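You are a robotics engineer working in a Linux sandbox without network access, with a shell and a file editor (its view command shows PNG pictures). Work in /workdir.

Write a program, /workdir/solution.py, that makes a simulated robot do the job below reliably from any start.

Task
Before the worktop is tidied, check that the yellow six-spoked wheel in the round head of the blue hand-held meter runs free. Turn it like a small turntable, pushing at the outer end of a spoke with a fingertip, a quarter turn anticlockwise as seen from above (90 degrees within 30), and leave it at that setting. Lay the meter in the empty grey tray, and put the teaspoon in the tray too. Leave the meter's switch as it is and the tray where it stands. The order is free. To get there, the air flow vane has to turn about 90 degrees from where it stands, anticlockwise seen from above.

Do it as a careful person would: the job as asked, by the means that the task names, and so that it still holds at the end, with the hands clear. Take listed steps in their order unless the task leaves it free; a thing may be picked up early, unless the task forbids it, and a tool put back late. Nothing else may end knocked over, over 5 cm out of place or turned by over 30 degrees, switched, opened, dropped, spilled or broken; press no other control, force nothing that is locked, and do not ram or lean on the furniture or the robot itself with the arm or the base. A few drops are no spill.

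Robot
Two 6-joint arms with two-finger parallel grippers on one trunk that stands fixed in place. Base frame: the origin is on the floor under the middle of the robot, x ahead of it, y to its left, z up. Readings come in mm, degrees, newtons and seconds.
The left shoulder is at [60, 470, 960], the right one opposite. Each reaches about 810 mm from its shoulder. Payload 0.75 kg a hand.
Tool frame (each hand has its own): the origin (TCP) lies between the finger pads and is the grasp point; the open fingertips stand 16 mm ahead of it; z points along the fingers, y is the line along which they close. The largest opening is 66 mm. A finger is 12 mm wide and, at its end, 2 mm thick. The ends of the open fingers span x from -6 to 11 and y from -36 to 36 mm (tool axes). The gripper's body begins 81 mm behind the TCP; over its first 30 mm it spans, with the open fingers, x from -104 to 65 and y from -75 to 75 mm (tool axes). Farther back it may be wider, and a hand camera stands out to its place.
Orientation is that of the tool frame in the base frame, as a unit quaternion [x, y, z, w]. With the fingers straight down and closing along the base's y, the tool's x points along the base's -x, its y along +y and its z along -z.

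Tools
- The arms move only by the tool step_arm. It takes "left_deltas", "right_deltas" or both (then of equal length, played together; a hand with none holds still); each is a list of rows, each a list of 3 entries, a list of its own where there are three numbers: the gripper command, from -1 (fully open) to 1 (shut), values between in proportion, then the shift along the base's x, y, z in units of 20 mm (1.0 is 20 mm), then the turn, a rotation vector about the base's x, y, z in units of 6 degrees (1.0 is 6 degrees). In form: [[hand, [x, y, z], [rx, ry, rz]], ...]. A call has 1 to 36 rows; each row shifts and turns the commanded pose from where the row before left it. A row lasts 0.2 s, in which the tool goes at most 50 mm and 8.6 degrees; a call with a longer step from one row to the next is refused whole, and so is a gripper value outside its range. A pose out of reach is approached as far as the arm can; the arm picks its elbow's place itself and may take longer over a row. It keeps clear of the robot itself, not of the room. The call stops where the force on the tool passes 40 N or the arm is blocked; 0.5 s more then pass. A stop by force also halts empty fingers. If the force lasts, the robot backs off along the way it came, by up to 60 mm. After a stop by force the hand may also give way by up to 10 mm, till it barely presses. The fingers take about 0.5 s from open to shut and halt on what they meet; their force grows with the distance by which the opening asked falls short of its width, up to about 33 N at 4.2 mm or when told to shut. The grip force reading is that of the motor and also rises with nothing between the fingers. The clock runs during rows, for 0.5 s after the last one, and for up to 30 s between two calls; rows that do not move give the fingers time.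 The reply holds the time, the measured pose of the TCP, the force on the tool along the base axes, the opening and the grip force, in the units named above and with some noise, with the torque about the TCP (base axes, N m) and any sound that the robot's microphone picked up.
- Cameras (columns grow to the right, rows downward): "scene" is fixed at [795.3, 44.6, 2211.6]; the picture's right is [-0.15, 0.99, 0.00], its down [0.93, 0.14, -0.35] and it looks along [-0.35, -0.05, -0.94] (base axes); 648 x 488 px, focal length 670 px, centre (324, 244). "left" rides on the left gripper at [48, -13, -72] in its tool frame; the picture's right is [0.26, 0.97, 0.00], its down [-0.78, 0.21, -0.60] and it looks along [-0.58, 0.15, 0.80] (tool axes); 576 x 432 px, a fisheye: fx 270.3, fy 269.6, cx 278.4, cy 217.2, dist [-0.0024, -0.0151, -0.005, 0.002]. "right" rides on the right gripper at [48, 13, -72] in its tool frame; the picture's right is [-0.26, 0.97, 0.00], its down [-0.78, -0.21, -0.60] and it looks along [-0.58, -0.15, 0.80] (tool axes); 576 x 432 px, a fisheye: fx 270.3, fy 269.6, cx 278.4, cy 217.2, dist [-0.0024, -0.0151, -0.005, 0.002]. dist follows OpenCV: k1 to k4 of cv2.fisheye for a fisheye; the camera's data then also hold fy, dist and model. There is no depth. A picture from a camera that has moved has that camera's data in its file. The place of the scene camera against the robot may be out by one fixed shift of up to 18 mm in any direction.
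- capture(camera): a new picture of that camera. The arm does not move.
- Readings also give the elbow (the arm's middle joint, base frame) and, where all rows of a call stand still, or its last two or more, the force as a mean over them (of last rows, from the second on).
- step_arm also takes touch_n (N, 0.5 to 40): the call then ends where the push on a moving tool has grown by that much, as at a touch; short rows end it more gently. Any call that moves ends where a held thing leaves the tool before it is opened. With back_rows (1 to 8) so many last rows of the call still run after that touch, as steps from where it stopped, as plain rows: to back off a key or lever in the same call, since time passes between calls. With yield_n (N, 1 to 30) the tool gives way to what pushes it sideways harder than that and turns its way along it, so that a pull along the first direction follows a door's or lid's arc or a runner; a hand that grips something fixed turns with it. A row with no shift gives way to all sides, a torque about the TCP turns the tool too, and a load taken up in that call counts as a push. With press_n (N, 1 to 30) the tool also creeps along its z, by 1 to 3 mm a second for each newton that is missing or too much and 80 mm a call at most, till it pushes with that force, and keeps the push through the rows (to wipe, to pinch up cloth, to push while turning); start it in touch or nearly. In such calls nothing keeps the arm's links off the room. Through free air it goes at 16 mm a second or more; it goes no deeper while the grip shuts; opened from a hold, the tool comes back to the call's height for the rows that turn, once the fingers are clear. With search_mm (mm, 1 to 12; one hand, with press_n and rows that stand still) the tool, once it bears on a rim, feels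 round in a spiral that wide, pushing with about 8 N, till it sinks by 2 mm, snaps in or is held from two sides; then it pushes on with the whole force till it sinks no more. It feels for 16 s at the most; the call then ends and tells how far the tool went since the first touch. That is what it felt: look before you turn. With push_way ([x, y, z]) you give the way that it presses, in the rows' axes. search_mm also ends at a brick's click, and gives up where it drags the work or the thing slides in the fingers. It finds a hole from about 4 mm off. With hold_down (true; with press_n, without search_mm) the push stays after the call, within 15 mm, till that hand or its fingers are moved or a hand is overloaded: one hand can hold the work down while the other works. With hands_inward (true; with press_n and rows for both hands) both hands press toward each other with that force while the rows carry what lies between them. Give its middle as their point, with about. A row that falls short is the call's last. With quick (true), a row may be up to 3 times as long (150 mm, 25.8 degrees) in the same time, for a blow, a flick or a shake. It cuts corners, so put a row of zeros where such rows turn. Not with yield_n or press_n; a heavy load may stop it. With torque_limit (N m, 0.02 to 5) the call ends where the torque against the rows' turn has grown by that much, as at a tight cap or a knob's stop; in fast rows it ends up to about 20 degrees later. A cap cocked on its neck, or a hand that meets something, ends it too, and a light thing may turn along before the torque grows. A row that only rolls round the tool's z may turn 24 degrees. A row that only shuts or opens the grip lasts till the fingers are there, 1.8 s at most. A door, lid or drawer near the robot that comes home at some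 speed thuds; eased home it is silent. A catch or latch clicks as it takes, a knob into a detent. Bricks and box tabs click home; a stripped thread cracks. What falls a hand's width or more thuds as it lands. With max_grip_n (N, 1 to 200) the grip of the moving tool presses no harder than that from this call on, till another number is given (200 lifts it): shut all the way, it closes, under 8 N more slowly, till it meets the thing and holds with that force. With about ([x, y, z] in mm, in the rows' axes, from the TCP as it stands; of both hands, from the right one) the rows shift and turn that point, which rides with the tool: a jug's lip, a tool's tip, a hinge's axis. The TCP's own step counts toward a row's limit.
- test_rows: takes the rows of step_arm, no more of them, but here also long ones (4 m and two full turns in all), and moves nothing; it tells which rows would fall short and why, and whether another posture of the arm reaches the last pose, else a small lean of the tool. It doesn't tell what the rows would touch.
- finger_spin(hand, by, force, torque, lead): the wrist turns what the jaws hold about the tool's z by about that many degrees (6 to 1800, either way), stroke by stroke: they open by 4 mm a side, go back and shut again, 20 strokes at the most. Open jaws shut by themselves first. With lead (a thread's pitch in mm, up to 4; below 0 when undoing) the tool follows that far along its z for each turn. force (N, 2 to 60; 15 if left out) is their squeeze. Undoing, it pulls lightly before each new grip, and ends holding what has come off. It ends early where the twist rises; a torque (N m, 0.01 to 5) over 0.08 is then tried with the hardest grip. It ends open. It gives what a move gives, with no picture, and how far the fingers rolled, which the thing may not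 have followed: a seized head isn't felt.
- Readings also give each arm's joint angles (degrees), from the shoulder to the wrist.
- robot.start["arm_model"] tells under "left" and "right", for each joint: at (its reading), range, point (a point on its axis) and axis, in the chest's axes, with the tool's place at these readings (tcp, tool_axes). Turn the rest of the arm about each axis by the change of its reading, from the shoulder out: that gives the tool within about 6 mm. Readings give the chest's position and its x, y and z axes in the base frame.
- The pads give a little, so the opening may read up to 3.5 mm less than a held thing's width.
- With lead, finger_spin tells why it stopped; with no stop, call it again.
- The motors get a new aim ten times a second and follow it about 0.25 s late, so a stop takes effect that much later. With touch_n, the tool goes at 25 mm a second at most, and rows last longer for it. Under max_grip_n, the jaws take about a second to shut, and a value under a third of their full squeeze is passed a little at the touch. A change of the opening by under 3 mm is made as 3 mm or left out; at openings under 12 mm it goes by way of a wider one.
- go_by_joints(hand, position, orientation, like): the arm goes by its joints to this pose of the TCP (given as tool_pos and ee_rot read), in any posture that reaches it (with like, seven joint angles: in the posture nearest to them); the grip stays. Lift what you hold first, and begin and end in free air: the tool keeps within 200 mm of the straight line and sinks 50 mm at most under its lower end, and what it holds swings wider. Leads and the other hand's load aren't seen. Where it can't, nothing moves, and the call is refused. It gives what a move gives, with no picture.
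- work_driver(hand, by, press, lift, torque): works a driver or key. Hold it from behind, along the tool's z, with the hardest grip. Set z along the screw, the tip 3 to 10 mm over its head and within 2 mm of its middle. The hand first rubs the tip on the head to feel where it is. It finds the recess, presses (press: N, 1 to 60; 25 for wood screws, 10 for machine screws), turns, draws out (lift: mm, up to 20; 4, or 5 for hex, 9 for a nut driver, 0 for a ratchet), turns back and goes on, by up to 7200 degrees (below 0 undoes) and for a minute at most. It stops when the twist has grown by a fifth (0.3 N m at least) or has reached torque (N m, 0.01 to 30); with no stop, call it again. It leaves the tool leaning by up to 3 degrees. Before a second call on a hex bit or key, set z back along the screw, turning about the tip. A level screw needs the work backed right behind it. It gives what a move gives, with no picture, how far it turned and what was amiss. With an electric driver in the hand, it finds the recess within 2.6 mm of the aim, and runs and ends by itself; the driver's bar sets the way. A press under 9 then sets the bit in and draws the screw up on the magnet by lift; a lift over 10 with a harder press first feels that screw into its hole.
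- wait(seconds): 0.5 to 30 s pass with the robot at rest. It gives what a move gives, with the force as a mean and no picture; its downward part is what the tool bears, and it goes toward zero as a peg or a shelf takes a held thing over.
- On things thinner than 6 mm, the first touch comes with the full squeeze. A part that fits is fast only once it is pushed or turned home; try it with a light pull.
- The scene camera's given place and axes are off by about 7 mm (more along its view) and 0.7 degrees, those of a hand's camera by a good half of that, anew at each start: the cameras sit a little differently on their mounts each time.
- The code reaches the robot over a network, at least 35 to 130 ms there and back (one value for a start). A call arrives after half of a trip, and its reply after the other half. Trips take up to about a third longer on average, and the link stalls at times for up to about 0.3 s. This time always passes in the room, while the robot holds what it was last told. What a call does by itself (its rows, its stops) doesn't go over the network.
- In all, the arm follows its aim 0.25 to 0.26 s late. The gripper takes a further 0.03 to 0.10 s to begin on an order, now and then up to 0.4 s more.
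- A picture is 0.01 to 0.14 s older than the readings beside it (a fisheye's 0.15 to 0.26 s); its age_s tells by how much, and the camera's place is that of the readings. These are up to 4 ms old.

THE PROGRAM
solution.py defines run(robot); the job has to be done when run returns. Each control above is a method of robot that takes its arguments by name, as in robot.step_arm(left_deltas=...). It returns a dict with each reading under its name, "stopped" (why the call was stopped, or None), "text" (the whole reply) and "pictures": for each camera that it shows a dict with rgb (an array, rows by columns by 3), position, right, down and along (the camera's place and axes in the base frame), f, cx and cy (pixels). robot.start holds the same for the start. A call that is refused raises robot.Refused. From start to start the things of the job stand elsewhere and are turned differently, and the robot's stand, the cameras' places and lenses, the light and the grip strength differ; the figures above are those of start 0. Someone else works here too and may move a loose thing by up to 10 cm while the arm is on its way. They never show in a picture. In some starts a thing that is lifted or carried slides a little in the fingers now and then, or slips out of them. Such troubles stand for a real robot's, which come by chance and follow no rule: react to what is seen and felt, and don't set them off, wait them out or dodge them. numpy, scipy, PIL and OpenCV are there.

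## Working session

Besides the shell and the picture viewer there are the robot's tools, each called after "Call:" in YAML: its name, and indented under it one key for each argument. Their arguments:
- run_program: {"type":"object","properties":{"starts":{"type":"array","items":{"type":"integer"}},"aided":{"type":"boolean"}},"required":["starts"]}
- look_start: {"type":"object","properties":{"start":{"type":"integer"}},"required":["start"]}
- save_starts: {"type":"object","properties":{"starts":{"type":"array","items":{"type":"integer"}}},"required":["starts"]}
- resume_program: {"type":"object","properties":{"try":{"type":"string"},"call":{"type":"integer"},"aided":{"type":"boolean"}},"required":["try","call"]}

Start 0 reads:
time_s: 0.0
left_tool_pos: [302.1, 185.0, 1106.7]
left_ee_rot: [0.0, 1.0, 0.004, -0.005]
left_contact_force: [0.2, 0.2, 0.2]
left_wrist_torque: [0.04, 0.03, -0.01]
left_finger_gap: 66.0
left_finger_force: 0.1
left_joint angles: [49.6, 4.0, 0.0, 76.1, 0.1, 100.5, 49.5]
left_elbow: [112.2, 408.9, 1255.0]
right_tool_pos: [282.4, -66.9, 1105.4]
right_ee_rot: [0.0, 1.0, -0.005, -0.003]
right_contact_force: [0.8, 0.2, 1.1]
right_wrist_torque: [0.0, 0.03, 0.0]
right_finger_gap: 66.0
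right_finger_force: 0.2
right_joint angles: [61.1, 24.6, 0.0, 46.6, 0.0, 109.6, 61.1]
right_elbow: [146.1, -313.1, 1208.2]
chest position: [0.1, 0.1, 959.9]
chest axes: [[1.0, 0.0, 0.0], [0.0, 1.0, 0.0], [0.0, 0.0, 1.0]]
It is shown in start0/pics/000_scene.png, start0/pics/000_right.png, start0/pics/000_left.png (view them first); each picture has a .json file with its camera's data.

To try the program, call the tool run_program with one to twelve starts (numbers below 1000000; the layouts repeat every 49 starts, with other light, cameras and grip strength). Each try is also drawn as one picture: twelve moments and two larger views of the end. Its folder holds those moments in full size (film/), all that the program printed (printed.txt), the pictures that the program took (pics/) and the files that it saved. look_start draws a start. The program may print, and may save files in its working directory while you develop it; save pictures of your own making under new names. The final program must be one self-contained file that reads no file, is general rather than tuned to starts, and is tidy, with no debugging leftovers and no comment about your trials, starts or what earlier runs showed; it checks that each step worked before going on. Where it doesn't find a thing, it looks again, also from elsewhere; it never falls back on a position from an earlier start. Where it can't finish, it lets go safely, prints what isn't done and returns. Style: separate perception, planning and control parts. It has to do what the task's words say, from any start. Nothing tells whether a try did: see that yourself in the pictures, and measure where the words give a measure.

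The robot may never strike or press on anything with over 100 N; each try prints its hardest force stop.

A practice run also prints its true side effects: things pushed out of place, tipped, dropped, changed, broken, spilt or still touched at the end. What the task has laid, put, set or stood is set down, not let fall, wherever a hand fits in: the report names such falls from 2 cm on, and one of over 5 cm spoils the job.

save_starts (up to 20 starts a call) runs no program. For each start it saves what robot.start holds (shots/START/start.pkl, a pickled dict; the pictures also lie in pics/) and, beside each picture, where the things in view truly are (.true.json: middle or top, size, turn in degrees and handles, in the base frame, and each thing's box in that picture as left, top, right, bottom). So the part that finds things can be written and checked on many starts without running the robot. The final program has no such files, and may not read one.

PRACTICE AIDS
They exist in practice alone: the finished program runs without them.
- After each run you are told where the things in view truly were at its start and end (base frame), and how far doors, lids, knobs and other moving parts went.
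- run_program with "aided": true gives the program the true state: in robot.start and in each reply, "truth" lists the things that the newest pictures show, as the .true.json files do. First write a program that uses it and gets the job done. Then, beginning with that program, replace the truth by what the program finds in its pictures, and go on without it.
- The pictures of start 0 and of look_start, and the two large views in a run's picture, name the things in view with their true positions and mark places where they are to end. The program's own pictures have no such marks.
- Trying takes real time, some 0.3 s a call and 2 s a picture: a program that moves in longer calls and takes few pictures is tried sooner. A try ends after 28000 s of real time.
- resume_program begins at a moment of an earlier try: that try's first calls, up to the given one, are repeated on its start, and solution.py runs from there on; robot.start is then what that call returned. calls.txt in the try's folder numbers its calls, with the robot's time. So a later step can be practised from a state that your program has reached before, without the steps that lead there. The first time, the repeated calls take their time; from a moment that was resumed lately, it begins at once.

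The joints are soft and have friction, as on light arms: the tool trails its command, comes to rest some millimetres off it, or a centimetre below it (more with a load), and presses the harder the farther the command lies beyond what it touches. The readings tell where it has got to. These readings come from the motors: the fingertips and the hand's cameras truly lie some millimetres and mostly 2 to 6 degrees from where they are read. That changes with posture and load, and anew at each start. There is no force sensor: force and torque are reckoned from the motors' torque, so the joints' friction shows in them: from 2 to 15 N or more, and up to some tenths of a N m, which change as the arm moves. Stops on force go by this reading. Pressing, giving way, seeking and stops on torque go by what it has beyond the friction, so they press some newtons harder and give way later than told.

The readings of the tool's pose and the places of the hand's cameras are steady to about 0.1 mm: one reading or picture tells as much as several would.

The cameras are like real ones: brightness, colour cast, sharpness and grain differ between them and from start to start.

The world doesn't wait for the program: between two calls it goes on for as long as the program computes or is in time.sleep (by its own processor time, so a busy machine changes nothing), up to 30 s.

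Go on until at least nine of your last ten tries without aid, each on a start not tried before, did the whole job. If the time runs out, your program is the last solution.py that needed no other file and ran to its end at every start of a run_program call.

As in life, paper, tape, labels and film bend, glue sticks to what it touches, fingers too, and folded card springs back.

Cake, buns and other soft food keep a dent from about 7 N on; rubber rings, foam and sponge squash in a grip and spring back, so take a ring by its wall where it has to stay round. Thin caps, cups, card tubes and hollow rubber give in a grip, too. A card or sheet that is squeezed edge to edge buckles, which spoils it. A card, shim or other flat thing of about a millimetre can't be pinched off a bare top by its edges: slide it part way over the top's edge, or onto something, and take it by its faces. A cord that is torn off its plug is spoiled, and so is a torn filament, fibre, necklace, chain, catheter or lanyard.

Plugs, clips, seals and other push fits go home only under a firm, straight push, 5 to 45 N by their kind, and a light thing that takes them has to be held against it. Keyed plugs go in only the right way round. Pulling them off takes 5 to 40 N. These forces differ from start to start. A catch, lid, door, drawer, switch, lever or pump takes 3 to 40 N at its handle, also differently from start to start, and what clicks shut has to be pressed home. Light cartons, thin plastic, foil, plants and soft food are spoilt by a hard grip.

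```bash
cd /workdir; ls -laR . | head -50; cat start0/pics/*.json; nproc; free -g; python3 -c "import numpy, scipy, cv2, PIL, sys; print(sys.version, numpy.__version__, scipy.__version__, cv2.__version__, PIL.__version__)"; pip list 2>/dev/null
```

```text
.:
total 16
drwxr-xr-x  4 agent agent 4096 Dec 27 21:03 .
drwxr-xr-x 22 root  root  4096 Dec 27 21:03 ..
drwxr-xr-x  2 agent agent 4096 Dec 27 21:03 pics
drwxr-xr-x  3 agent agent 4096 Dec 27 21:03 start0

./pics:
total 8
drwxr-xr-x 2 agent agent 4096 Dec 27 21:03 .
drwxr-xr-x 4 agent agent 4096 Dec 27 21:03 ..

./start0:
total 12
drwxr-xr-x 3 agent agent 4096 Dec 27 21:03 .
drwxr-xr-x 4 agent agent 4096 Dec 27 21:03 ..
drwxr-xr-x 2 agent agent 4096 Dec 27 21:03 pics

./start0/pics:
total 1164
drwxr-xr-x 2 agent agent   4096 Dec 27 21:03 .
drwxr-xr-x 3 agent agent   4096 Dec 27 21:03 ..
-rw-r--r-- 1 agent agent    272 Jan  1  1970 000_left.json
-rw-r--r-- 1 agent agent 377772 Jan  1  1970 000_left.png
-rw-r--r-- 1 agent agent    273 Jan  1  1970 000_right.json
-rw-r--r-- 1 agent agent 344169 Jan  1  1970 000_right.png
-rw-r--r-- 1 agent agent    195 Jan  1  1970 000_scene.json
-rw-r--r-- 1 agent agent 438783 Jan  1  1970 000_scene.png
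{"position": [255.3, 172.4, 1178.5], "right": [-0.2544, 0.9671, 0.0087], "down": [0.7815, 0.2002, 0.5909], "along": [0.5697, 0.1572, -0.8067], "f": 270.3, "cx": 278.4, "cy": 217.2, "fy": 269.6, "dist": [-0.0024, -0.0151, -0.005, 0.002], "model": "fisheye", "age_s": 0.217}{"position": [234.5, -53.7, 1177.3], "right": [0.2571, 0.9663, -0.0125], "down": [0.7793, -0.1997, 0.5939], "along": [0.5714, -0.1624, -0.8044], "f": 270.3, "cx": 278.4, "cy": 217.2, "fy": 269.6, "dist": [-0.0024, -0.0151, -0.005, 0.002], "model": "fisheye", "age_s": 0.21}{"position": [795.3, 44.6, 2211.6], "right": [-0.1456, 0.9893, 0.0], "down": [0.9254, 0.1362, -0.3536], "along": [-0.3498, -0.0515, -0.9354], "f": 670.4, "cx": 324.0, "cy": 244.0, "age_s": 0.118}2
               total        used        free      shared  buff/cache   available
Mem:               3           0           3           0           0           3
Swap:              0           0           0
3.13.15 (main, Aug  5 2026, 12:25:43) [GCC 15.3.0] 2.3.5 1.16.1 4.12.0 12.3.0
```

View /workdir/start0/pics/000_scene.png

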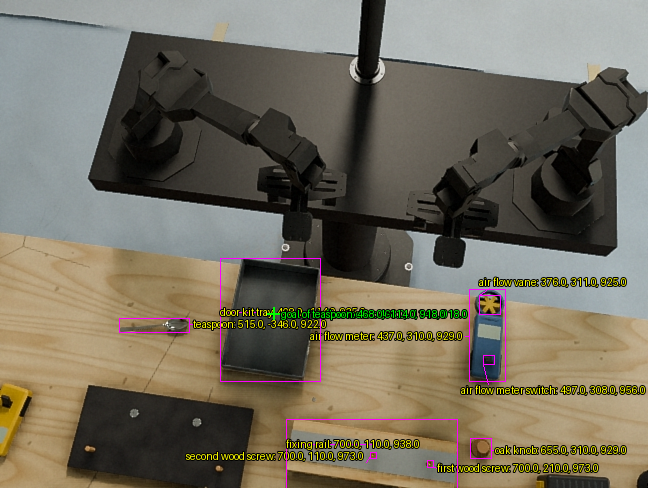

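View /workdir/start0/pics/000_right.png

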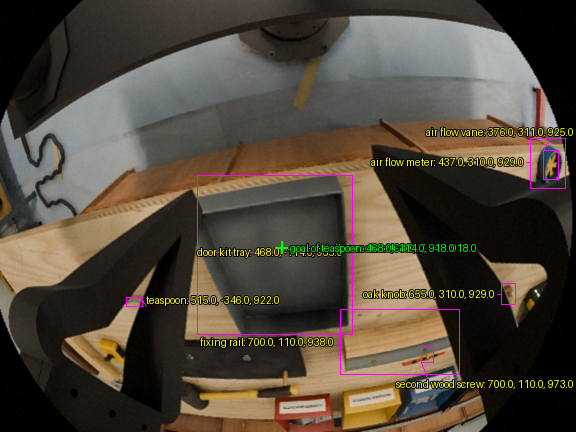

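View /workdir/start0/pics/000_left.png

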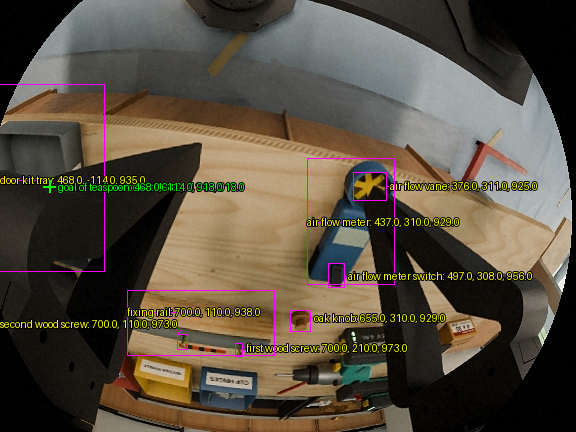

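Call:
save_starts:
  starts: [0,1,2,3,4,5,6,7,8,9,10,11,12,13,14,15,16,17,18,19]

```text
shots/0: start.pkl, pics/000_scene.true.json, pics/000_right.true.json, pics/000_left.true.json
shots/1: start.pkl, pics/000_scene.true.json, pics/000_right.true.json, pics/000_left.true.json
shots/2: start.pkl, pics/000_scene.true.json, pics/000_right.true.json, pics/000_left.true.json
shots/3: start.pkl, pics/000_scene.true.json, pics/000_right.true.json, pics/000_left.true.json
shots/4: start.pkl, pics/000_scene.true.json, pics/000_right.true.json, pics/000_left.true.json
shots/5: start.pkl, pics/000_scene.true.json, pics/000_right.true.json, pics/000_left.true.json
shots/6: start.pkl, pics/000_scene.true.json, pics/000_right.true.json, pics/000_left.true.json
shots/7: start.pkl, pics/000_scene.true.json, pics/000_right.true.json, pics/000_left.true.json
shots/8: start.pkl, pics/000_scene.true.json, pics/000_right.true.json, pics/000_left.true.json
shots/9: start.pkl, pics/000_scene.true.json, pics/000_right.true.json, pics/000_left.true.json
shots/10: start.pkl, pics/000_scene.true.json, pics/000_right.true.json, pics/000_left.true.json
shots/11: start.pkl, pics/000_scene.true.json, pics/000_right.true.json, pics/000_left.true.json
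shots/12: start.pkl, pics/000_scene.true.json, pics/000_right.true.json, pics/000_left.true.json
shots/13: start.pkl, pics/000_scene.true.json, pics/000_right.true.json, pics/000_left.true.json
shots/14: start.pkl, pics/000_scene.true.json, pics/000_right.true.json, pics/000_left.true.json
shots/15: start.pkl, pics/000_scene.true.json, pics/000_right.true.json, pics/000_left.true.json
shots/16: start.pkl, pics/000_scene.true.json, pics/000_right.true.json, pics/000_left.true.json
shots/17: start.pkl, pics/000_scene.true.json, pics/000_right.true.json, pics/000_left.true.json
shots/18: start.pkl, pics/000_scene.true.json, pics/000_right.true.json, pics/000_left.true.json
shots/19: start.pkl, pics/000_scene.true.json, pics/000_right.true.json, pics/000_left.true.json
```

```bash
cd /workdir; ls -la shots/0 shots/0/pics; cat shots/0/pics/000_scene.true.json; echo; python3 -c "
import pickle
s=pickle.load(open('shots/0/start.pkl','rb'))
for k,v in s.items():
    if k=='pictures':
        for c,p in v.items():
            print(c,{a:(b.shape if a=='rgb' else b) for a,b in p.items()})
    else: print(k,':',v)
"
```

```text
shots/0:
total 2404
drwxr-xr-x  3 agent agent    4096 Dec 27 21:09 .
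drwxr-xr-x 22 agent agent    4096 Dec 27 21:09 ..
drwxr-xr-x  2 agent agent    4096 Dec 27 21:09 pics
-rw-r--r--  1 agent agent 2446548 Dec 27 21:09 start.pkl

shots/0/pics:
total 1192
drwxr-xr-x 2 agent agent   4096 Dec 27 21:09 .
drwxr-xr-x 3 agent agent   4096 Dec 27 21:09 ..
-rw-r--r-- 1 agent agent    272 Jan  1  1970 000_left.json
-rw-r--r-- 1 agent agent 386531 Jan  1  1970 000_left.png
-rw-r--r-- 1 agent agent   1792 Jan  1  1970 000_left.true.json
-rw-r--r-- 1 agent agent    273 Jan  1  1970 000_right.json
-rw-r--r-- 1 agent agent 350494 Jan  1  1970 000_right.png
-rw-r--r-- 1 agent agent   1764 Jan  1  1970 000_right.true.json
-rw-r--r-- 1 agent agent    195 Jan  1  1970 000_scene.json
-rw-r--r-- 1 agent agent 443909 Jan  1  1970 000_scene.png
-rw-r--r-- 1 agent agent   1822 Jan  1  1970 000_scene.true.json
{"time_s": 0.0, "things": [{"name": "air flow vane", "centre": [376.0, 311.0, 925.0], "moves": "turns", "axis": [0.0, 0.0, 1.0], "pivot": [376.0, 311.0, 925.0], "now": -0.0, "shut_open": [0.0, 360.0], "box": [479, 295, 500, 314]}, {"name": "air flow meter", "centre": [437.0, 310.0, 929.0], "size": [56.0, 178.0, 28.0], "yaw": 89.0, "tilt": 0, "foot_top_z": [915.0, 943.0], "box": [469, 289, 505, 381]}, {"name": "door kit tray", "top": [468.0, -114.0, 918.0], "size": [210.0, 150.0], "yaw": 180.0}, {"name": "teaspoon", "centre": [515.0, -346.0, 922.0], "size": [140.0, 29.0, 14.0], "yaw": 102.0, "tilt": 0, "foot_top_z": [915.0, 929.0], "handles": [[519.0, -365.0, 922.0]], "box": [119, 318, 189, 332]}, {"name": "door kit tray", "centre": [468.0, -114.0, 935.0], "size": [220.0, 160.0, 40.0], "yaw": 180.0, "tilt": 0, "foot_top_z": [915.0, 955.0], "box": [220, 258, 320, 381]}, {"name": "air flow meter switch", "centre": [497.0, 308.0, 956.0], "handles": [[500.0, 308.0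, 962.0]], "moves": "turns", "axis": [-0.02, -1.0, 0.0], "pivot": [491.0, 308.0, 943.0], "now": -0.0, "shut_open": [0.0, 50.0], "box": [483, 355, 494, 364]}, {"name": "oak knob", "centre": [655.0, 310.0, 929.0], "size": [36.0, 36.0, 28.0], "yaw": -90.0, "tilt": 0, "foot_top_z": [915.0, 943.0], "box": [470, 438, 491, 458]}, {"name": "first wood screw", "centre": [700.0, 210.0, 973.0], "moves": "slides", "axis": [0.0, 0.0, -1.0], "now": -0.0, "shut_open": [0.0, 20.0], "box": [427, 460, 433, 467]}, {"name": "second wood screw", "centre": [700.0, 110.0, 973.0], "moves": "slides", "axis": [0.0, 0.0, -1.0], "now": -0.0, "shut_open": [0.0, 20.0], "box": [370, 452, 376, 458]}, {"name": "fixing rail", "centre": [700.0, 110.0, 938.0], "size": [300.0, 90.0, 47.0], "yaw": -90.0, "tilt": 0, "foot_top_z": [915.0, 962.0], "box": [286, 419, 457, 488]}]}
stopped : None
text : time_s: 0.0
left_tool_pos: [302.1, 185.0, 1106.7]
left_ee_rot: [0.0, 1.0, 0.004, -0.005]
left_contact_force: [0.2, 0.2, 0.2]
left_wrist_torque: [0.04, 0.03, -0.01]
left_finger_gap: 66.0
left_finger_force: 0.1
left_joint angles: [49.6, 4.0, 0.0, 76.1, 0.1, 100.5, 49.5]
left_elbow: [112.2, 408.9, 1255.0]
right_tool_pos: [282.4, -66.9, 1105.4]
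right_ee_rot: [0.0, 1.0, -0.005, -0.003]
right_contact_force: [0.8, 0.2, 1.1]
right_wrist_torque: [0.0, 0.03, 0.0]
right_finger_gap: 66.0
right_finger_force: 0.2
right_joint angles: [61.1, 24.6, 0.0, 46.6, 0.0, 109.6, 61.1]
right_elbow: [146.1, -313.1, 1208.2]
chest position: [0.1, 0.1, 959.9]
chest axes: [[1.0, 0.0, 0.0], [0.0, 1.0, 0.0], [0.0, 0.0, 1.0]]
time_s : 0.0
left_tool_pos : [302.1, 185.0, 1106.7]
left_ee_rot : [0.0, 1.0, 0.004, -0.005]
left_contact_force : [0.2, 0.2, 0.2]
left_wrist_torque : [0.04, 0.03, -0.01]
left_finger_gap : 66.0
left_finger_force : 0.1
left_joint angles : [49.6, 4.0, 0.0, 76.1, 0.1, 100.5, 49.5]
left_elbow : [112.2, 408.9, 1255.0]
right_tool_pos : [282.4, -66.9, 1105.4]
right_ee_rot : [0.0, 1.0, -0.005, -0.003]
right_contact_force : [0.8, 0.2, 1.1]
right_wrist_torque : [0.0, 0.03, 0.0]
right_finger_gap : 66.0
right_finger_force : 0.2
right_joint angles : [61.1, 24.6, 0.0, 46.6, 0.0, 109.6, 61.1]
right_elbow : [146.1, -313.1, 1208.2]
chest position : [0.1, 0.1, 959.9]
chest axes : [[1.0, 0.0, 0.0], [0.0, 1.0, 0.0], [0.0, 0.0, 1.0]]
scene {'position': array([ 795.3,   44.6, 2211.6]), 'right': array([-0.1456,  0.9893,  0.    ]), 'down': array([ 0.9254,  0.1362, -0.3536]), 'along': array([-0.3498, -0.0515, -0.9354]), 'f': 670.4, 'cx': 324.0, 'cy': 244.0, 'age_s': 0.118, 'rgb': (488, 648, 3)}
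right {'position': array([ 234.5,  -53.7, 1177.3]), 'right': array([ 0.2571,  0.9663, -0.0125]), 'down': array([ 0.7793, -0.1997,  0.5939]), 'along': array([ 0.5714, -0.1624, -0.8044]), 'f': 270.3, 'cx': 278.4, 'cy': 217.2, 'fy': 269.6, 'dist': array([-0.0024, -0.0151, -0.005 ,  0.002 ]), 'model': 'fisheye', 'age_s': 0.21, 'rgb': (432, 576, 3)}
left {'position': array([ 255.3,  172.4, 1178.5]), 'right': array([-0.2544,  0.9671,  0.0087]), 'down': array([0.7815, 0.2002, 0.5909]), 'along': array([ 0.5697,  0.1572, -0.8067]), 'f': 270.3, 'cx': 278.4, 'cy': 217.2, 'fy': 269.6, 'dist': array([-0.0024, -0.0151, -0.005 ,  0.002 ]), 'model': 'fisheye', 'age_s': 0.217, 'rgb': (432, 576, 3)}
arm_model : {'left': {'at': [49.56, 4.02, 0.0, 76.13, 0.14, 100.46, 49.51], 'range': [[-175.0, 175.0], [-104.0, 70.0], [0.0, 0.0], [2.0, 178.0], [-175.0, 175.0], [-105.0, 126.0], [-175.0, 175.0]], 'point': [[60.0, 470.0, -48.0], [60.0, 470.0, 0.0], [60.0, 470.0, 0.0], [112.2, 408.8, 295.1], [240.0, 258.8, 329.3], [303.9, 183.8, 346.4], [303.0, 184.5, 241.7]], 'axis': [[0.0, 0.0, -1.0], [0.7611, 0.6486, 0.0], [0.0, 0.0, 0.0], [0.7611, 0.6486, 0.0], [-0.6391, 0.7499, -0.171], [0.7614, 0.6483, -0.0024], [0.0088, -0.0067, 0.9999]], 'slides': [False, False, False, False, False, False, False], 'tcp': [302.2, 185.1, 146.7], 'tool_axes': [[-1.0, 0.0006, 0.008], [0.0006, 1.0, 0.0067], [-0.008, 0.0067, -0.9999]]}, 'right': {'at': [61.11, 24.59, 0.0, 46.55, 0.0, 109.6, 61.07], 'range': [[-175.0, 175.0], [-104.0, 70.0], [0.0, 0.0], [2.0, 178.0], [-175.0, 175.0], [-105.0, 126.0], [-175.0, 175.0]], 'point': [[60.0, -470.0, -48.1], [60.0, -470.0, 0.0], [60.0, -470.0, 0.0], [146.5, -313.3, 248.0], [237.9, -147.6, 312.7], [283.6, -64.8, 345.0], [283.0, -65.9, 240.3]], 'axis': [[0.0, 0.0, 1.0], [-0.8755, 0.4832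, 0.0], [0.0, 0.0, 0.0], [-0.8755, 0.4832, 0.0], [0.4572, 0.8285, 0.3233], [-0.8755, 0.4832, 0.0], [-0.0062, -0.0112, -0.9999]], 'slides': [False, False, False, False, False, False, False], 'tcp': [282.5, -67.0, 145.3], 'tool_axes': [[-1.0, 0.0001, 0.0054], [0.0, 0.9999, -0.0112], [-0.0054, -0.0112, -0.9999]]}}
```

Call:
save_starts:
  starts: [20,21,22,23,24,25,26,27,28,29,30,31,32,33,34,35,36,37]

```text
shots/20: start.pkl, pics/000_scene.true.json, pics/000_right.true.json, pics/000_left.true.json
shots/21: start.pkl, pics/000_scene.true.json, pics/000_right.true.json, pics/000_left.true.json
shots/22: start.pkl, pics/000_scene.true.json, pics/000_right.true.json, pics/000_left.true.json
shots/23: start.pkl, pics/000_scene.true.json, pics/000_right.true.json, pics/000_left.true.json
shots/24: start.pkl, pics/000_scene.true.json, pics/000_right.true.json, pics/000_left.true.json
shots/25: start.pkl, pics/000_scene.true.json, pics/000_right.true.json, pics/000_left.true.json
shots/26: start.pkl, pics/000_scene.true.json, pics/000_right.true.json, pics/000_left.true.json
shots/27: start.pkl, pics/000_scene.true.json, pics/000_right.true.json, pics/000_left.true.json
shots/28: start.pkl, pics/000_scene.true.json, pics/000_right.true.json, pics/000_left.true.json
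shots/29: start.pkl, pics/000_scene.true.json, pics/000_right.true.json, pics/000_left.true.json
shots/30: start.pkl, pics/000_scene.true.json, pics/000_right.true.json, pics/000_left.true.json
shots/31: start.pkl, pics/000_scene.true.json, pics/000_right.true.json, pics/000_left.true.json
shots/32: start.pkl, pics/000_scene.true.json, pics/000_right.true.json, pics/000_left.true.json
shots/33: start.pkl, pics/000_scene.true.json, pics/000_right.true.json, pics/000_left.true.json
shots/34: start.pkl, pics/000_scene.true.json, pics/000_right.true.json, pics/000_left.true.json
shots/35: start.pkl, pics/000_scene.true.json, pics/000_right.true.json, pics/000_left.true.json
shots/36: start.pkl, pics/000_scene.true.json, pics/000_right.true.json, pics/000_left.true.json
shots/37: start.pkl, pics/000_scene.true.json, pics/000_right.true.json, pics/000_left.true.json
```

```bash
cd /workdir; cat > summ.py <<'E'
import json,pickle,glob,os,sys
for s in sorted(int(os.path.basename(p)) for p in glob.glob('shots/*')):
    T={}
    for c in ['scene','left','right']:
        for t in json.load(open(f'shots/{s}/pics/000_{c}.true.json'))['things']:
            k=t['name']+('_top' if 'top' in t else '')
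            T.setdefault(k,t)
    st=pickle.load(open(f'shots/{s}/start.pkl','rb'))
    def f(n):
        t=T.get(n)
        if not t: return n+' ---'
        return f"{n.split()[-1]} {[int(v) for v in t['centre']]} {t.get('yaw','')} {[int(v) for v in t.get('size',[])]}"
    print(s,f('air flow meter'),f('air flow vane'),f('teaspoon'),f('door kit tray'),sep=' | ')
    print('    ',st['left_tool_pos'],st['right_tool_pos'],st['chest position'],st['pictures']['scene']['position'],st['pictures']['scene']['f'],[k for k in T if k not in ('air flow meter','air flow vane','teaspoon','door kit tray','door kit tray_top','air flow meter switch','oak knob','first wood screw','second wood screw','fixing rail')])
E
python3 summ.py
```

```text
0 | meter [437, 310, 929] 89.0 [56, 178, 28] | vane [376, 311, 925]  [] | teaspoon [515, -346, 922] 102.0 [140, 29, 14] | tray [468, -114, 935] 180.0 [220, 160, 40]
     [302.1, 185.0, 1106.7] [282.4, -66.9, 1105.4] [0.1, 0.1, 959.9] [ 795.3   44.6 2211.6] 670.4 []
1 | meter [494, 284, 929] 179.0 [56, 178, 28] | vane [493, 223, 925]  [] | teaspoon [389, -128, 922] 109.0 [140, 29, 14] | tray [393, 61, 935] -12.0 [220, 160, 40]
     [376.4, 364.1, 1131.1] [284.6, -55.9, 1105.0] [0.2, 0.1, 960.1] [ 547.4  224.8 1838.3] 495.2 ['driver battery release key', 'battery pack', 'first panel cam', 'third wood screw', 'first standing dowel', 'cordless driver trigger']
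2 | meter [408, 270, 929] 110.0 [56, 178, 28] | vane [351, 248, 925]  [] | teaspoon [346, -301, 922] 31.0 [140, 29, 14] | tray [397, 4, 935] 81.0 [220, 160, 40]
     [283.0, 214.1, 1132.3] [277.9, -84.6, 1105.5] [0.1, 0.1, 959.8] [ 612.2   -6.1 1866.4] 633.8 ['third wood screw', 'first panel cam', 'driver battery release key', 'first standing dowel', 'drawer side panel', 'second panel cam']
3 | meter [486, 202, 929] -176.0 [56, 178, 28] | vane [491, 141, 925]  [] | teaspoon [414, -257, 922] -146.0 [140, 29, 14] | tray [363, -56, 935] 60.0 [220, 160, 40]
     [309.1, 174.3, 1106.1] [259.4, -129.6, 1106.2] [0.2, -0.1, 960.0] [ 432.3 -276.5 1843.7] 562.0 ['third wood screw', 'first panel cam', 'drawer side panel', 'first standing dowel', 'cross screwdriver']
4 | meter [453, 195, 929] 83.0 [56, 178, 28] | vane [393, 203, 925]  [] | teaspoon [497, -191, 922] 126.0 [140, 29, 14] | tray [394, 51, 935] 1.0 [220, 160, 40]
     [300.6, 188.1, 1106.9] [286.3, -47.2, 1104.6] [0.2, -0.0, 960.2] [ 418.7   26.  1849.6] 625.3 ['third wood screw', 'first panel cam']
5 | meter [388, 179, 929] 21.0 [56, 178, 28] | vane [366, 236, 925]  [] | teaspoon [465, -245, 922] 15.0 [140, 29, 14] | tray [390, -51, 935] 93.0 [220, 160, 40]
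     [265.4, 116.4, 1106.1] [272.8, -99.1, 1106.0] [0.0, 0.1, 960.0] [ 373.5  -28.1 1842.4] 509.7 ['first panel cam', 'third wood screw']
6 | meter [405, 159, 929] 36.0 [56, 178, 28] | vane [369, 209, 925]  [] | teaspoon [385, -345, 922] 106.0 [140, 29, 14] | tray [398, -118, 935] 106.0 [220, 160, 40]
     [271.0, 104.7, 1105.7] [263.5, -121.9, 1106.1] [-0.1, 0.1, 959.8] [ 335.9   32.7 1899.1] 506.7 ['third wood screw', 'first panel cam']
7 | meter [453, 231, 929] -82.0 [56, 178, 28] | vane [513, 240, 925]  [] | teaspoon [398, -342, 922] -63.0 [140, 29, 14] | tray [475, -104, 935] -91.0 [220, 160, 40]
     [316.2, 159.7, 1105.7] [270.1, -105.7, 1132.4] [-0.1, 0.0, 960.0] [ 655.5 -199.4 1857.2] 565.8 ['third wood screw', 'driver battery release key']
8 | meter [385, 170, 929] 111.0 [56, 178, 28] | vane [328, 148, 925]  [] | teaspoon [453, -291, 922] 162.0 [140, 29, 14] | tray [484, -71, 935] 96.0 [220, 160, 40]
     [268.2, 111.2, 1129.7] [269.9, -107.0, 1138.2] [0.0, 0.1, 960.1] [ 526.5  148.1 1802.7] 560.1 ['third wood screw', 'first panel cam']
9 | meter [444, 236, 929] -105.0 [56, 178, 28] | vane [503, 220, 925]  [] | teaspoon [509, -241, 922] 65.0 [140, 29, 14] | tray [426, -13, 935] 61.0 [220, 160, 40]
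     [295.9, 749.0, 1095.9] [272.6, -98.8, 1106.3] [-0.0, -0.0, 959.9] [ 679.9  280.3 2016.2] 480.2 ['screw carton', 'cabinet leg', 'first panel cam']
10 | meter [463, 219, 929] 143.0 [56, 178, 28] | vane [426, 170, 925]  [] | teaspoon [466, -260, 922] 40.0 [140, 29, 14] | tray [427, -7, 935] -32.0 [220, 160, 40]
     [262.7, 123.8, 1106.1] [266.4, -115.2, 1105.5] [-0.1, -0.0, 960.0] [ 496.8  275.  1830.6] 478.2 ['first panel cam', 'third wood screw', 'second panel cam']
11 | meter [486, 159, 929] 80.0 [56, 178, 28] | vane [425, 170, 925]  [] | teaspoon [409, -279, 922] -165.0 [140, 29, 14] | tray [452, -34, 935] 2.0 [220, 160, 40]
     [259.5, 129.5, 1106.9] [262.6, -123.8, 1106.0] [0.0, 0.1, 960.1] [ 586.2    8.8 1838.6] 658.6 ['first panel cam', 'third wood screw']
12 | meter [483, 190, 929] 24.0 [56, 178, 28] | vane [458, 246, 925]  [] | teaspoon [461, -405, 922] 34.0 [140, 29, 14] | tray [473, -78, 935] -96.0 [220, 160, 40]
     [263.1, 646.9, 1129.4] [259.4, -129.6, 1106.4] [-0.1, 0.1, 960.0] [ 640.8  304.9 2023.5] 483.2 ['screw carton', 'cabinet leg']
13 | meter [419, 140, 929] -7.0 [56, 178, 28] | vane [427, 201, 925]  [] | teaspoon [375, -331, 922] 59.0 [140, 29, 14] | tray [396, -104, 935] 77.0 [220, 160, 40]
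     [342.4, 702.8, 1091.2] [263.9, -119.9, 1106.1] [0.1, -0.1, 960.1] [ 328.   255.  2072.5] 670.4 ['cabinet leg', 'screw carton', 'third wood screw', 'first panel cam', 'battery pack']
14 | meter [456, 302, 929] 64.0 [56, 178, 28] | vane [401, 329, 925]  [] | teaspoon [505, -259, 922] -129.0 [140, 29, 14] | tray [394, -30, 935] 7.0 [220, 160, 40]
     [314.2, 163.7, 1106.5] [281.8, -70.6, 1106.1] [0.1, -0.1, 960.0] [ 189.2  248.2 1880.6] 471.9 ['first panel cam']
15 | meter [402, 290, 929] 178.0 [56, 178, 28] | vane [401, 229, 925]  [] | teaspoon [479, -276, 922] 124.0 [140, 29, 14] | tray [373, -52, 935] 0.0 [220, 160, 40]
     [312.6, 167.6, 1106.5] [284.5, -57.9, 1105.6] [-0.2, 0.1, 960.0] [ 333.8  146.4 1904. ] 470.5 ['first panel cam', 'driver battery release key', 'first standing dowel', 'cross screwdriver', 'drawer side panel', 'battery pack']
16 | meter [378, 198, 929] 106.0 [56, 178, 28] | vane [319, 181, 925]  [] | teaspoon [430, -287, 922] -63.0 [140, 29, 14] | tray [369, 6, 935] -157.0 [220, 160, 40]
     [312.9, 167.0, 1106.6] [278.6, -82.9, 1105.6] [-0.0, -0.1, 959.9] [ 576.7  -80.6 2203.8] 670.4 ['third wood screw', 'first panel cam', 'driver battery release key', 'first standing dowel', 'cross screwdriver', 'drawer side panel']
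17 | meter [387, 217, 929] -10.0 [56, 178, 28] | vane [398, 278, 925]  [] | teaspoon [319, -239, 922] -117.0 [140, 29, 14] | tray [359, 16, 935] -3.0 [220, 160, 40]
     [292.4, 200.2, 1106.3] [274.5, -93.0, 1106.2] [-0.0, -0.1, 960.0] [ 454.8   33.6 1862.8] 659.5 ['first panel cam', 'driver battery release key', 'first standing dowel', 'second panel cam', 'drawer side panel', 'battery pack']
18 | meter [397, 241, 929] -119.0 [56, 178, 28] | vane [451, 212, 925]  [] | teaspoon [317, -200, 922] 50.0 [140, 29, 14] | tray [400, -11, 935] -177.0 [220, 160, 40]
     [304.2, 182.7, 1106.9] [282.1, -66.7, 1106.0] [-0.1, -0.2, 960.1] [ 477.7 -141.6 1842.4] 646.6 ['first panel cam', 'first standing dowel', 'driver battery release key', 'drawer side panel', 'cross screwdriver']
19 | meter [444, 97, 929] 83.0 [56, 178, 28] | vane [384, 104, 925]  [] | teaspoon [336, -202, 922] 17.0 [140, 29, 14] | tray [385, -60, 935] 180.0 [220, 160, 40]
     [278.0, 83.6, 1106.1] [258.6, -131.1, 1106.9] [-0.1, 0.1, 960.1] [ 568.6  -58.1 1783.1] 666.0 ['first standing dowel']
20 | meter [360, 318, 929] 23.0 [56, 178, 28] | vane [335, 375, 925]  [] | teaspoon [336, -260, 922] 47.0 [140, 29, 14] | tray [398, 26, 935] 27.0 [220, 160, 40]
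     [343.3, 331.1, 1107.0] [285.4, -53.3, 1105.3] [0.3, 0.0, 959.9] [ 627.8  -58.6 1865.3] 670.4 ['first panel cam', 'driver battery release key', 'third wood screw', 'battery pack', 'second panel cam', 'drawer side panel']
21 | meter [446, 143, 929] -83.0 [56, 178, 28] | vane [506, 151, 925]  [] | teaspoon [392, -257, 922] -172.0 [140, 29, 14] | tray [374, -52, 935] -29.0 [220, 160, 40]
     [267.3, 112.5, 1131.5] [272.4, -101.2, 1131.1] [-0.1, 0.1, 959.9] [ 417.3  -12.8 1844.8] 540.6 ['third wood screw', 'first panel cam', 'first standing dowel', 'second panel cam', 'drawer side panel']
22 | meter [490, 293, 929] 44.0 [56, 178, 28] | vane [447, 337, 925]  [] | teaspoon [462, -350, 922] 74.0 [140, 29, 14] | tray [451, -123, 935] 114.0 [220, 160, 40]
     [265.9, 116.6, 1106.7] [278.6, -81.2, 1105.3] [0.2, -0.0, 960.0] [ 290.9  -32.3 1966. ] 583.2 ['first panel cam']
23 | meter [432, 243, 929] 126.0 [56, 178, 28] | vane [383, 207, 925]  [] | teaspoon [505, -360, 922] 148.0 [140, 29, 14] | tray [412, -156, 935] -6.0 [220, 160, 40]
     [274.1, 95.7, 1105.9] [311.3, -168.5, 1106.3] [0.1, 0.0, 959.9] [ 412.    94.2 1919.9] 470.2 ['first panel cam', 'second panel cam', 'first standing dowel', 'drawer side panel']
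24 | meter [460, 216, 929] -159.0 [56, 178, 28] | vane [482, 159, 925]  [] | teaspoon [373, -238, 922] -105.0 [140, 29, 14] | tray [380, -27, 935] -4.0 [220, 160, 40]
     [303.1, 184.1, 1106.9] [279.1, -78.6, 1105.3] [-0.0, 0.1, 960.0] [ 404.6   11.3 1898.4] 576.3 ['third wood screw', 'driver battery release key', 'first panel cam', 'battery pack', 'first standing dowel', 'cross screwdriver']
25 | meter [514, 328, 929] -102.0 [56, 178, 28] | vane [574, 316, 925]  [] | teaspoon [577, -228, 922] -112.0 [140, 29, 14] | tray [509, 83, 935] -120.0 [220, 160, 40]
     [264.0, 766.4, 1102.8] [286.3, -48.1, 1105.1] [0.0, -0.1, 960.0] [ 576.6  211.2 2062.5] 449.8 ['first panel cam', 'cabinet leg']
26 | meter [390, 218, 929] -176.0 [56, 178, 28] | vane [394, 157, 925]  [] | teaspoon [413, -217, 922] -172.0 [140, 29, 14] | tray [434, -39, 935] 82.0 [220, 160, 40]
     [260.8, 128.2, 1106.7] [278.2, -81.7, 1105.6] [0.1, -0.1, 960.0] [ 387.   -67.1 1844.8] 576.4 ['third wood screw', 'first panel cam', 'first standing dowel', 'driver battery release key']
27 | meter [458, 232, 929] 77.0 [56, 178, 28] | vane [398, 246, 925]  [] | teaspoon [468, -322, 922] 31.0 [140, 29, 14] | tray [459, -33, 935] 99.0 [220, 160, 40]
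     [267.7, 112.2, 1106.2] [274.6, -94.2, 1105.7] [-0.1, -0.1, 959.9] [ 430.4  120.5 1895. ] 473.9 ['first panel cam']
28 | meter [354, 261, 929] -135.0 [56, 178, 28] | vane [397, 218, 925]  [] | teaspoon [478, -244, 922] -89.0 [140, 29, 14] | tray [386, 35, 935] -94.0 [220, 160, 40]
     [314.4, 164.3, 1106.4] [275.4, -90.9, 1105.7] [0.0, 0.1, 960.0] [ 517.3  295.9 2203.4] 670.4 ['first panel cam', 'cross screwdriver', 'first standing dowel', 'drawer side panel', 'second panel cam', 'battery pack']
29 | meter [492, 166, 929] -28.0 [56, 178, 28] | vane [521, 220, 925]  [] | teaspoon [434, -304, 922] -65.0 [140, 29, 14] | tray [485, -110, 935] 180.0 [220, 160, 40]
     [337.0, 709.1, 1091.3] [262.0, -124.4, 1106.5] [-0.1, 0.0, 960.2] [ 420.8  -43.5 2047.9] 670.4 ['screw carton', 'cabinet leg']
30 | meter [451, 200, 929] 156.0 [56, 178, 28] | vane [427, 144, 925]  [] | teaspoon [306, -261, 922] 103.0 [140, 29, 14] | tray [413, -76, 935] 8.0 [220, 160, 40]
     [264.2, 120.4, 1106.3] [266.3, -114.9, 1106.3] [-0.0, 0.0, 960.0] [ 565.1 -163.  1857.7] 646.6 ['third wood screw', 'first standing dowel', 'drawer side panel']
31 | meter [448, 136, 929] -68.0 [56, 178, 28] | vane [505, 158, 925]  [] | teaspoon [358, -283, 922] -32.0 [140, 29, 14] | tray [408, -75, 935] -19.0 [220, 160, 40]
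     [340.0, 704.9, 1094.9] [271.6, -100.8, 1105.8] [0.0, -0.0, 960.0] [ 398.4   53.7 2041.9] 596.8 ['cabinet leg', 'screw carton', 'first panel cam', 'third wood screw', 'battery pack']
32 | meter [346, 289, 929] 55.0 [56, 178, 28] | vane [296, 324, 925]  [] | teaspoon [384, -223, 922] -20.0 [140, 29, 14] | tray [390, 79, 935] 15.0 [220, 160, 40]
     [412.6, 418.9, 1107.2] [300.4, -470.6, 1157.8] [0.1, 0.0, 960.2] [ -64.6   -5.1 1898.8] 516.5 ['driver battery release key', 'battery pack', 'cabinet leg', 'cordless driver trigger', 'moisture meter switch', 'cordless driver', 'driver chuck']
33 | meter [495, 253, 929] 29.0 [56, 178, 28] | vane [465, 307, 925]  [] | teaspoon [371, -286, 922] -128.0 [140, 29, 14] | tray [433, 51, 935] 1.0 [220, 160, 40]
     [294.8, 197.3, 1149.1] [273.6, -95.4, 1105.5] [0.1, -0.1, 959.8] [ 578.1  -36.1 1911.1] 607.5 ['third wood screw']
34 | meter [450, 196, 929] 169.0 [56, 178, 28] | vane [438, 136, 925]  [] | teaspoon [406, -420, 922] 166.0 [140, 29, 14] | tray [348, -150, 935] 177.0 [220, 160, 40]
     [357.5, 682.0, 1092.1] [298.3, -191.2, 1106.9] [-0.1, 0.1, 959.9] [ 270.9  -81.7 2077.4] 525.4 ['cabinet leg', 'screw carton', 'first panel cam', 'battery pack', 'second panel cam', 'drawer side panel', 'first standing dowel', 'driver battery release key']
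35 | meter [344, 131, 929] -6.0 [56, 178, 28] | vane [350, 192, 925]  [] | teaspoon [444, -287, 922] 134.0 [140, 29, 14] | tray [404, -87, 935] -88.0 [220, 160, 40]
     [262.0, 124.9, 1106.4] [310.4, -170.9, 1106.7] [-0.2, -0.2, 959.9] [ 489.1  -73.5 1829. ] 581.4 ['first panel cam', 'first standing dowel', 'second panel cam', 'drawer side panel']
36 | meter [308, 334, 929] -7.0 [56, 178, 28] | vane [316, 394, 925]  [] | teaspoon [451, -304, 922] -57.0 [140, 29, 14] | tray [354, -32, 935] 162.0 [220, 160, 40]
     [340.1, 303.4, 1129.8] [300.2, -469.8, 1158.0] [-0.1, 0.0, 959.9] [ -10.6  -86.  1931.2] 504.2 ['driver battery release key', 'battery pack', 'moisture meter switch', 'second panel cam', 'moisture meter', 'second standing dowel', 'third wood screw']
37 | meter [503, 295, 929] 151.0 [56, 178, 28] | vane [473, 242, 925]  [] | teaspoon [498, -297, 922] -110.0 [140, 29, 14] | tray [453, 7, 935] 125.0 [220, 160, 40]
     [302.7, 184.2, 1107.0] [275.8, -89.4, 1105.5] [-0.1, 0.0, 959.9] [ 674.5  -87.6 1896.1] 563.7 ['third wood screw', 'first panel cam']
```

```bash
cd /workdir; mkdir -p view; cat > mont.py <<'E'
import sys,cv2,numpy as np
def montage(files,cols,out,scale=1.0,labels=None):
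    ims=[]
    for i,f in enumerate(files):
        im=cv2.imread(f) if isinstance(f,str) else f
        if scale!=1: im=cv2.resize(im,None,fx=scale,fy=scale,interpolation=cv2.INTER_AREA if scale<1 else cv2.INTER_CUBIC)
        im=im.copy()
        if labels: cv2.putText(im,str(labels[i]),(5,20),0,0.6,(0,0,255),2)
        ims.append(im)
    h=max(i.shape[0] for i in ims); w=max(i.shape[1] for i in ims)
    rows=(len(ims)+cols-1)//cols
    M=np.zeros((rows*h,cols*w,3),np.uint8)
    for i,im in enumerate(ims):
        r,c=divmod(i,cols); M[r*h:r*h+im.shape[0],c*w:c*w+im.shape[1]]=im
    cv2.imwrite(out,M)
if __name__=='__main__':
    for k in range(4):
        S=[s for s in range(1+k*9,1+k*9+9)]
        montage([f'shots/{s}/pics/000_scene.png' for s in S],3,f'view/scene{k}.png',1.0,S)
E
python3 mont.py
```

```text
(no output)
```

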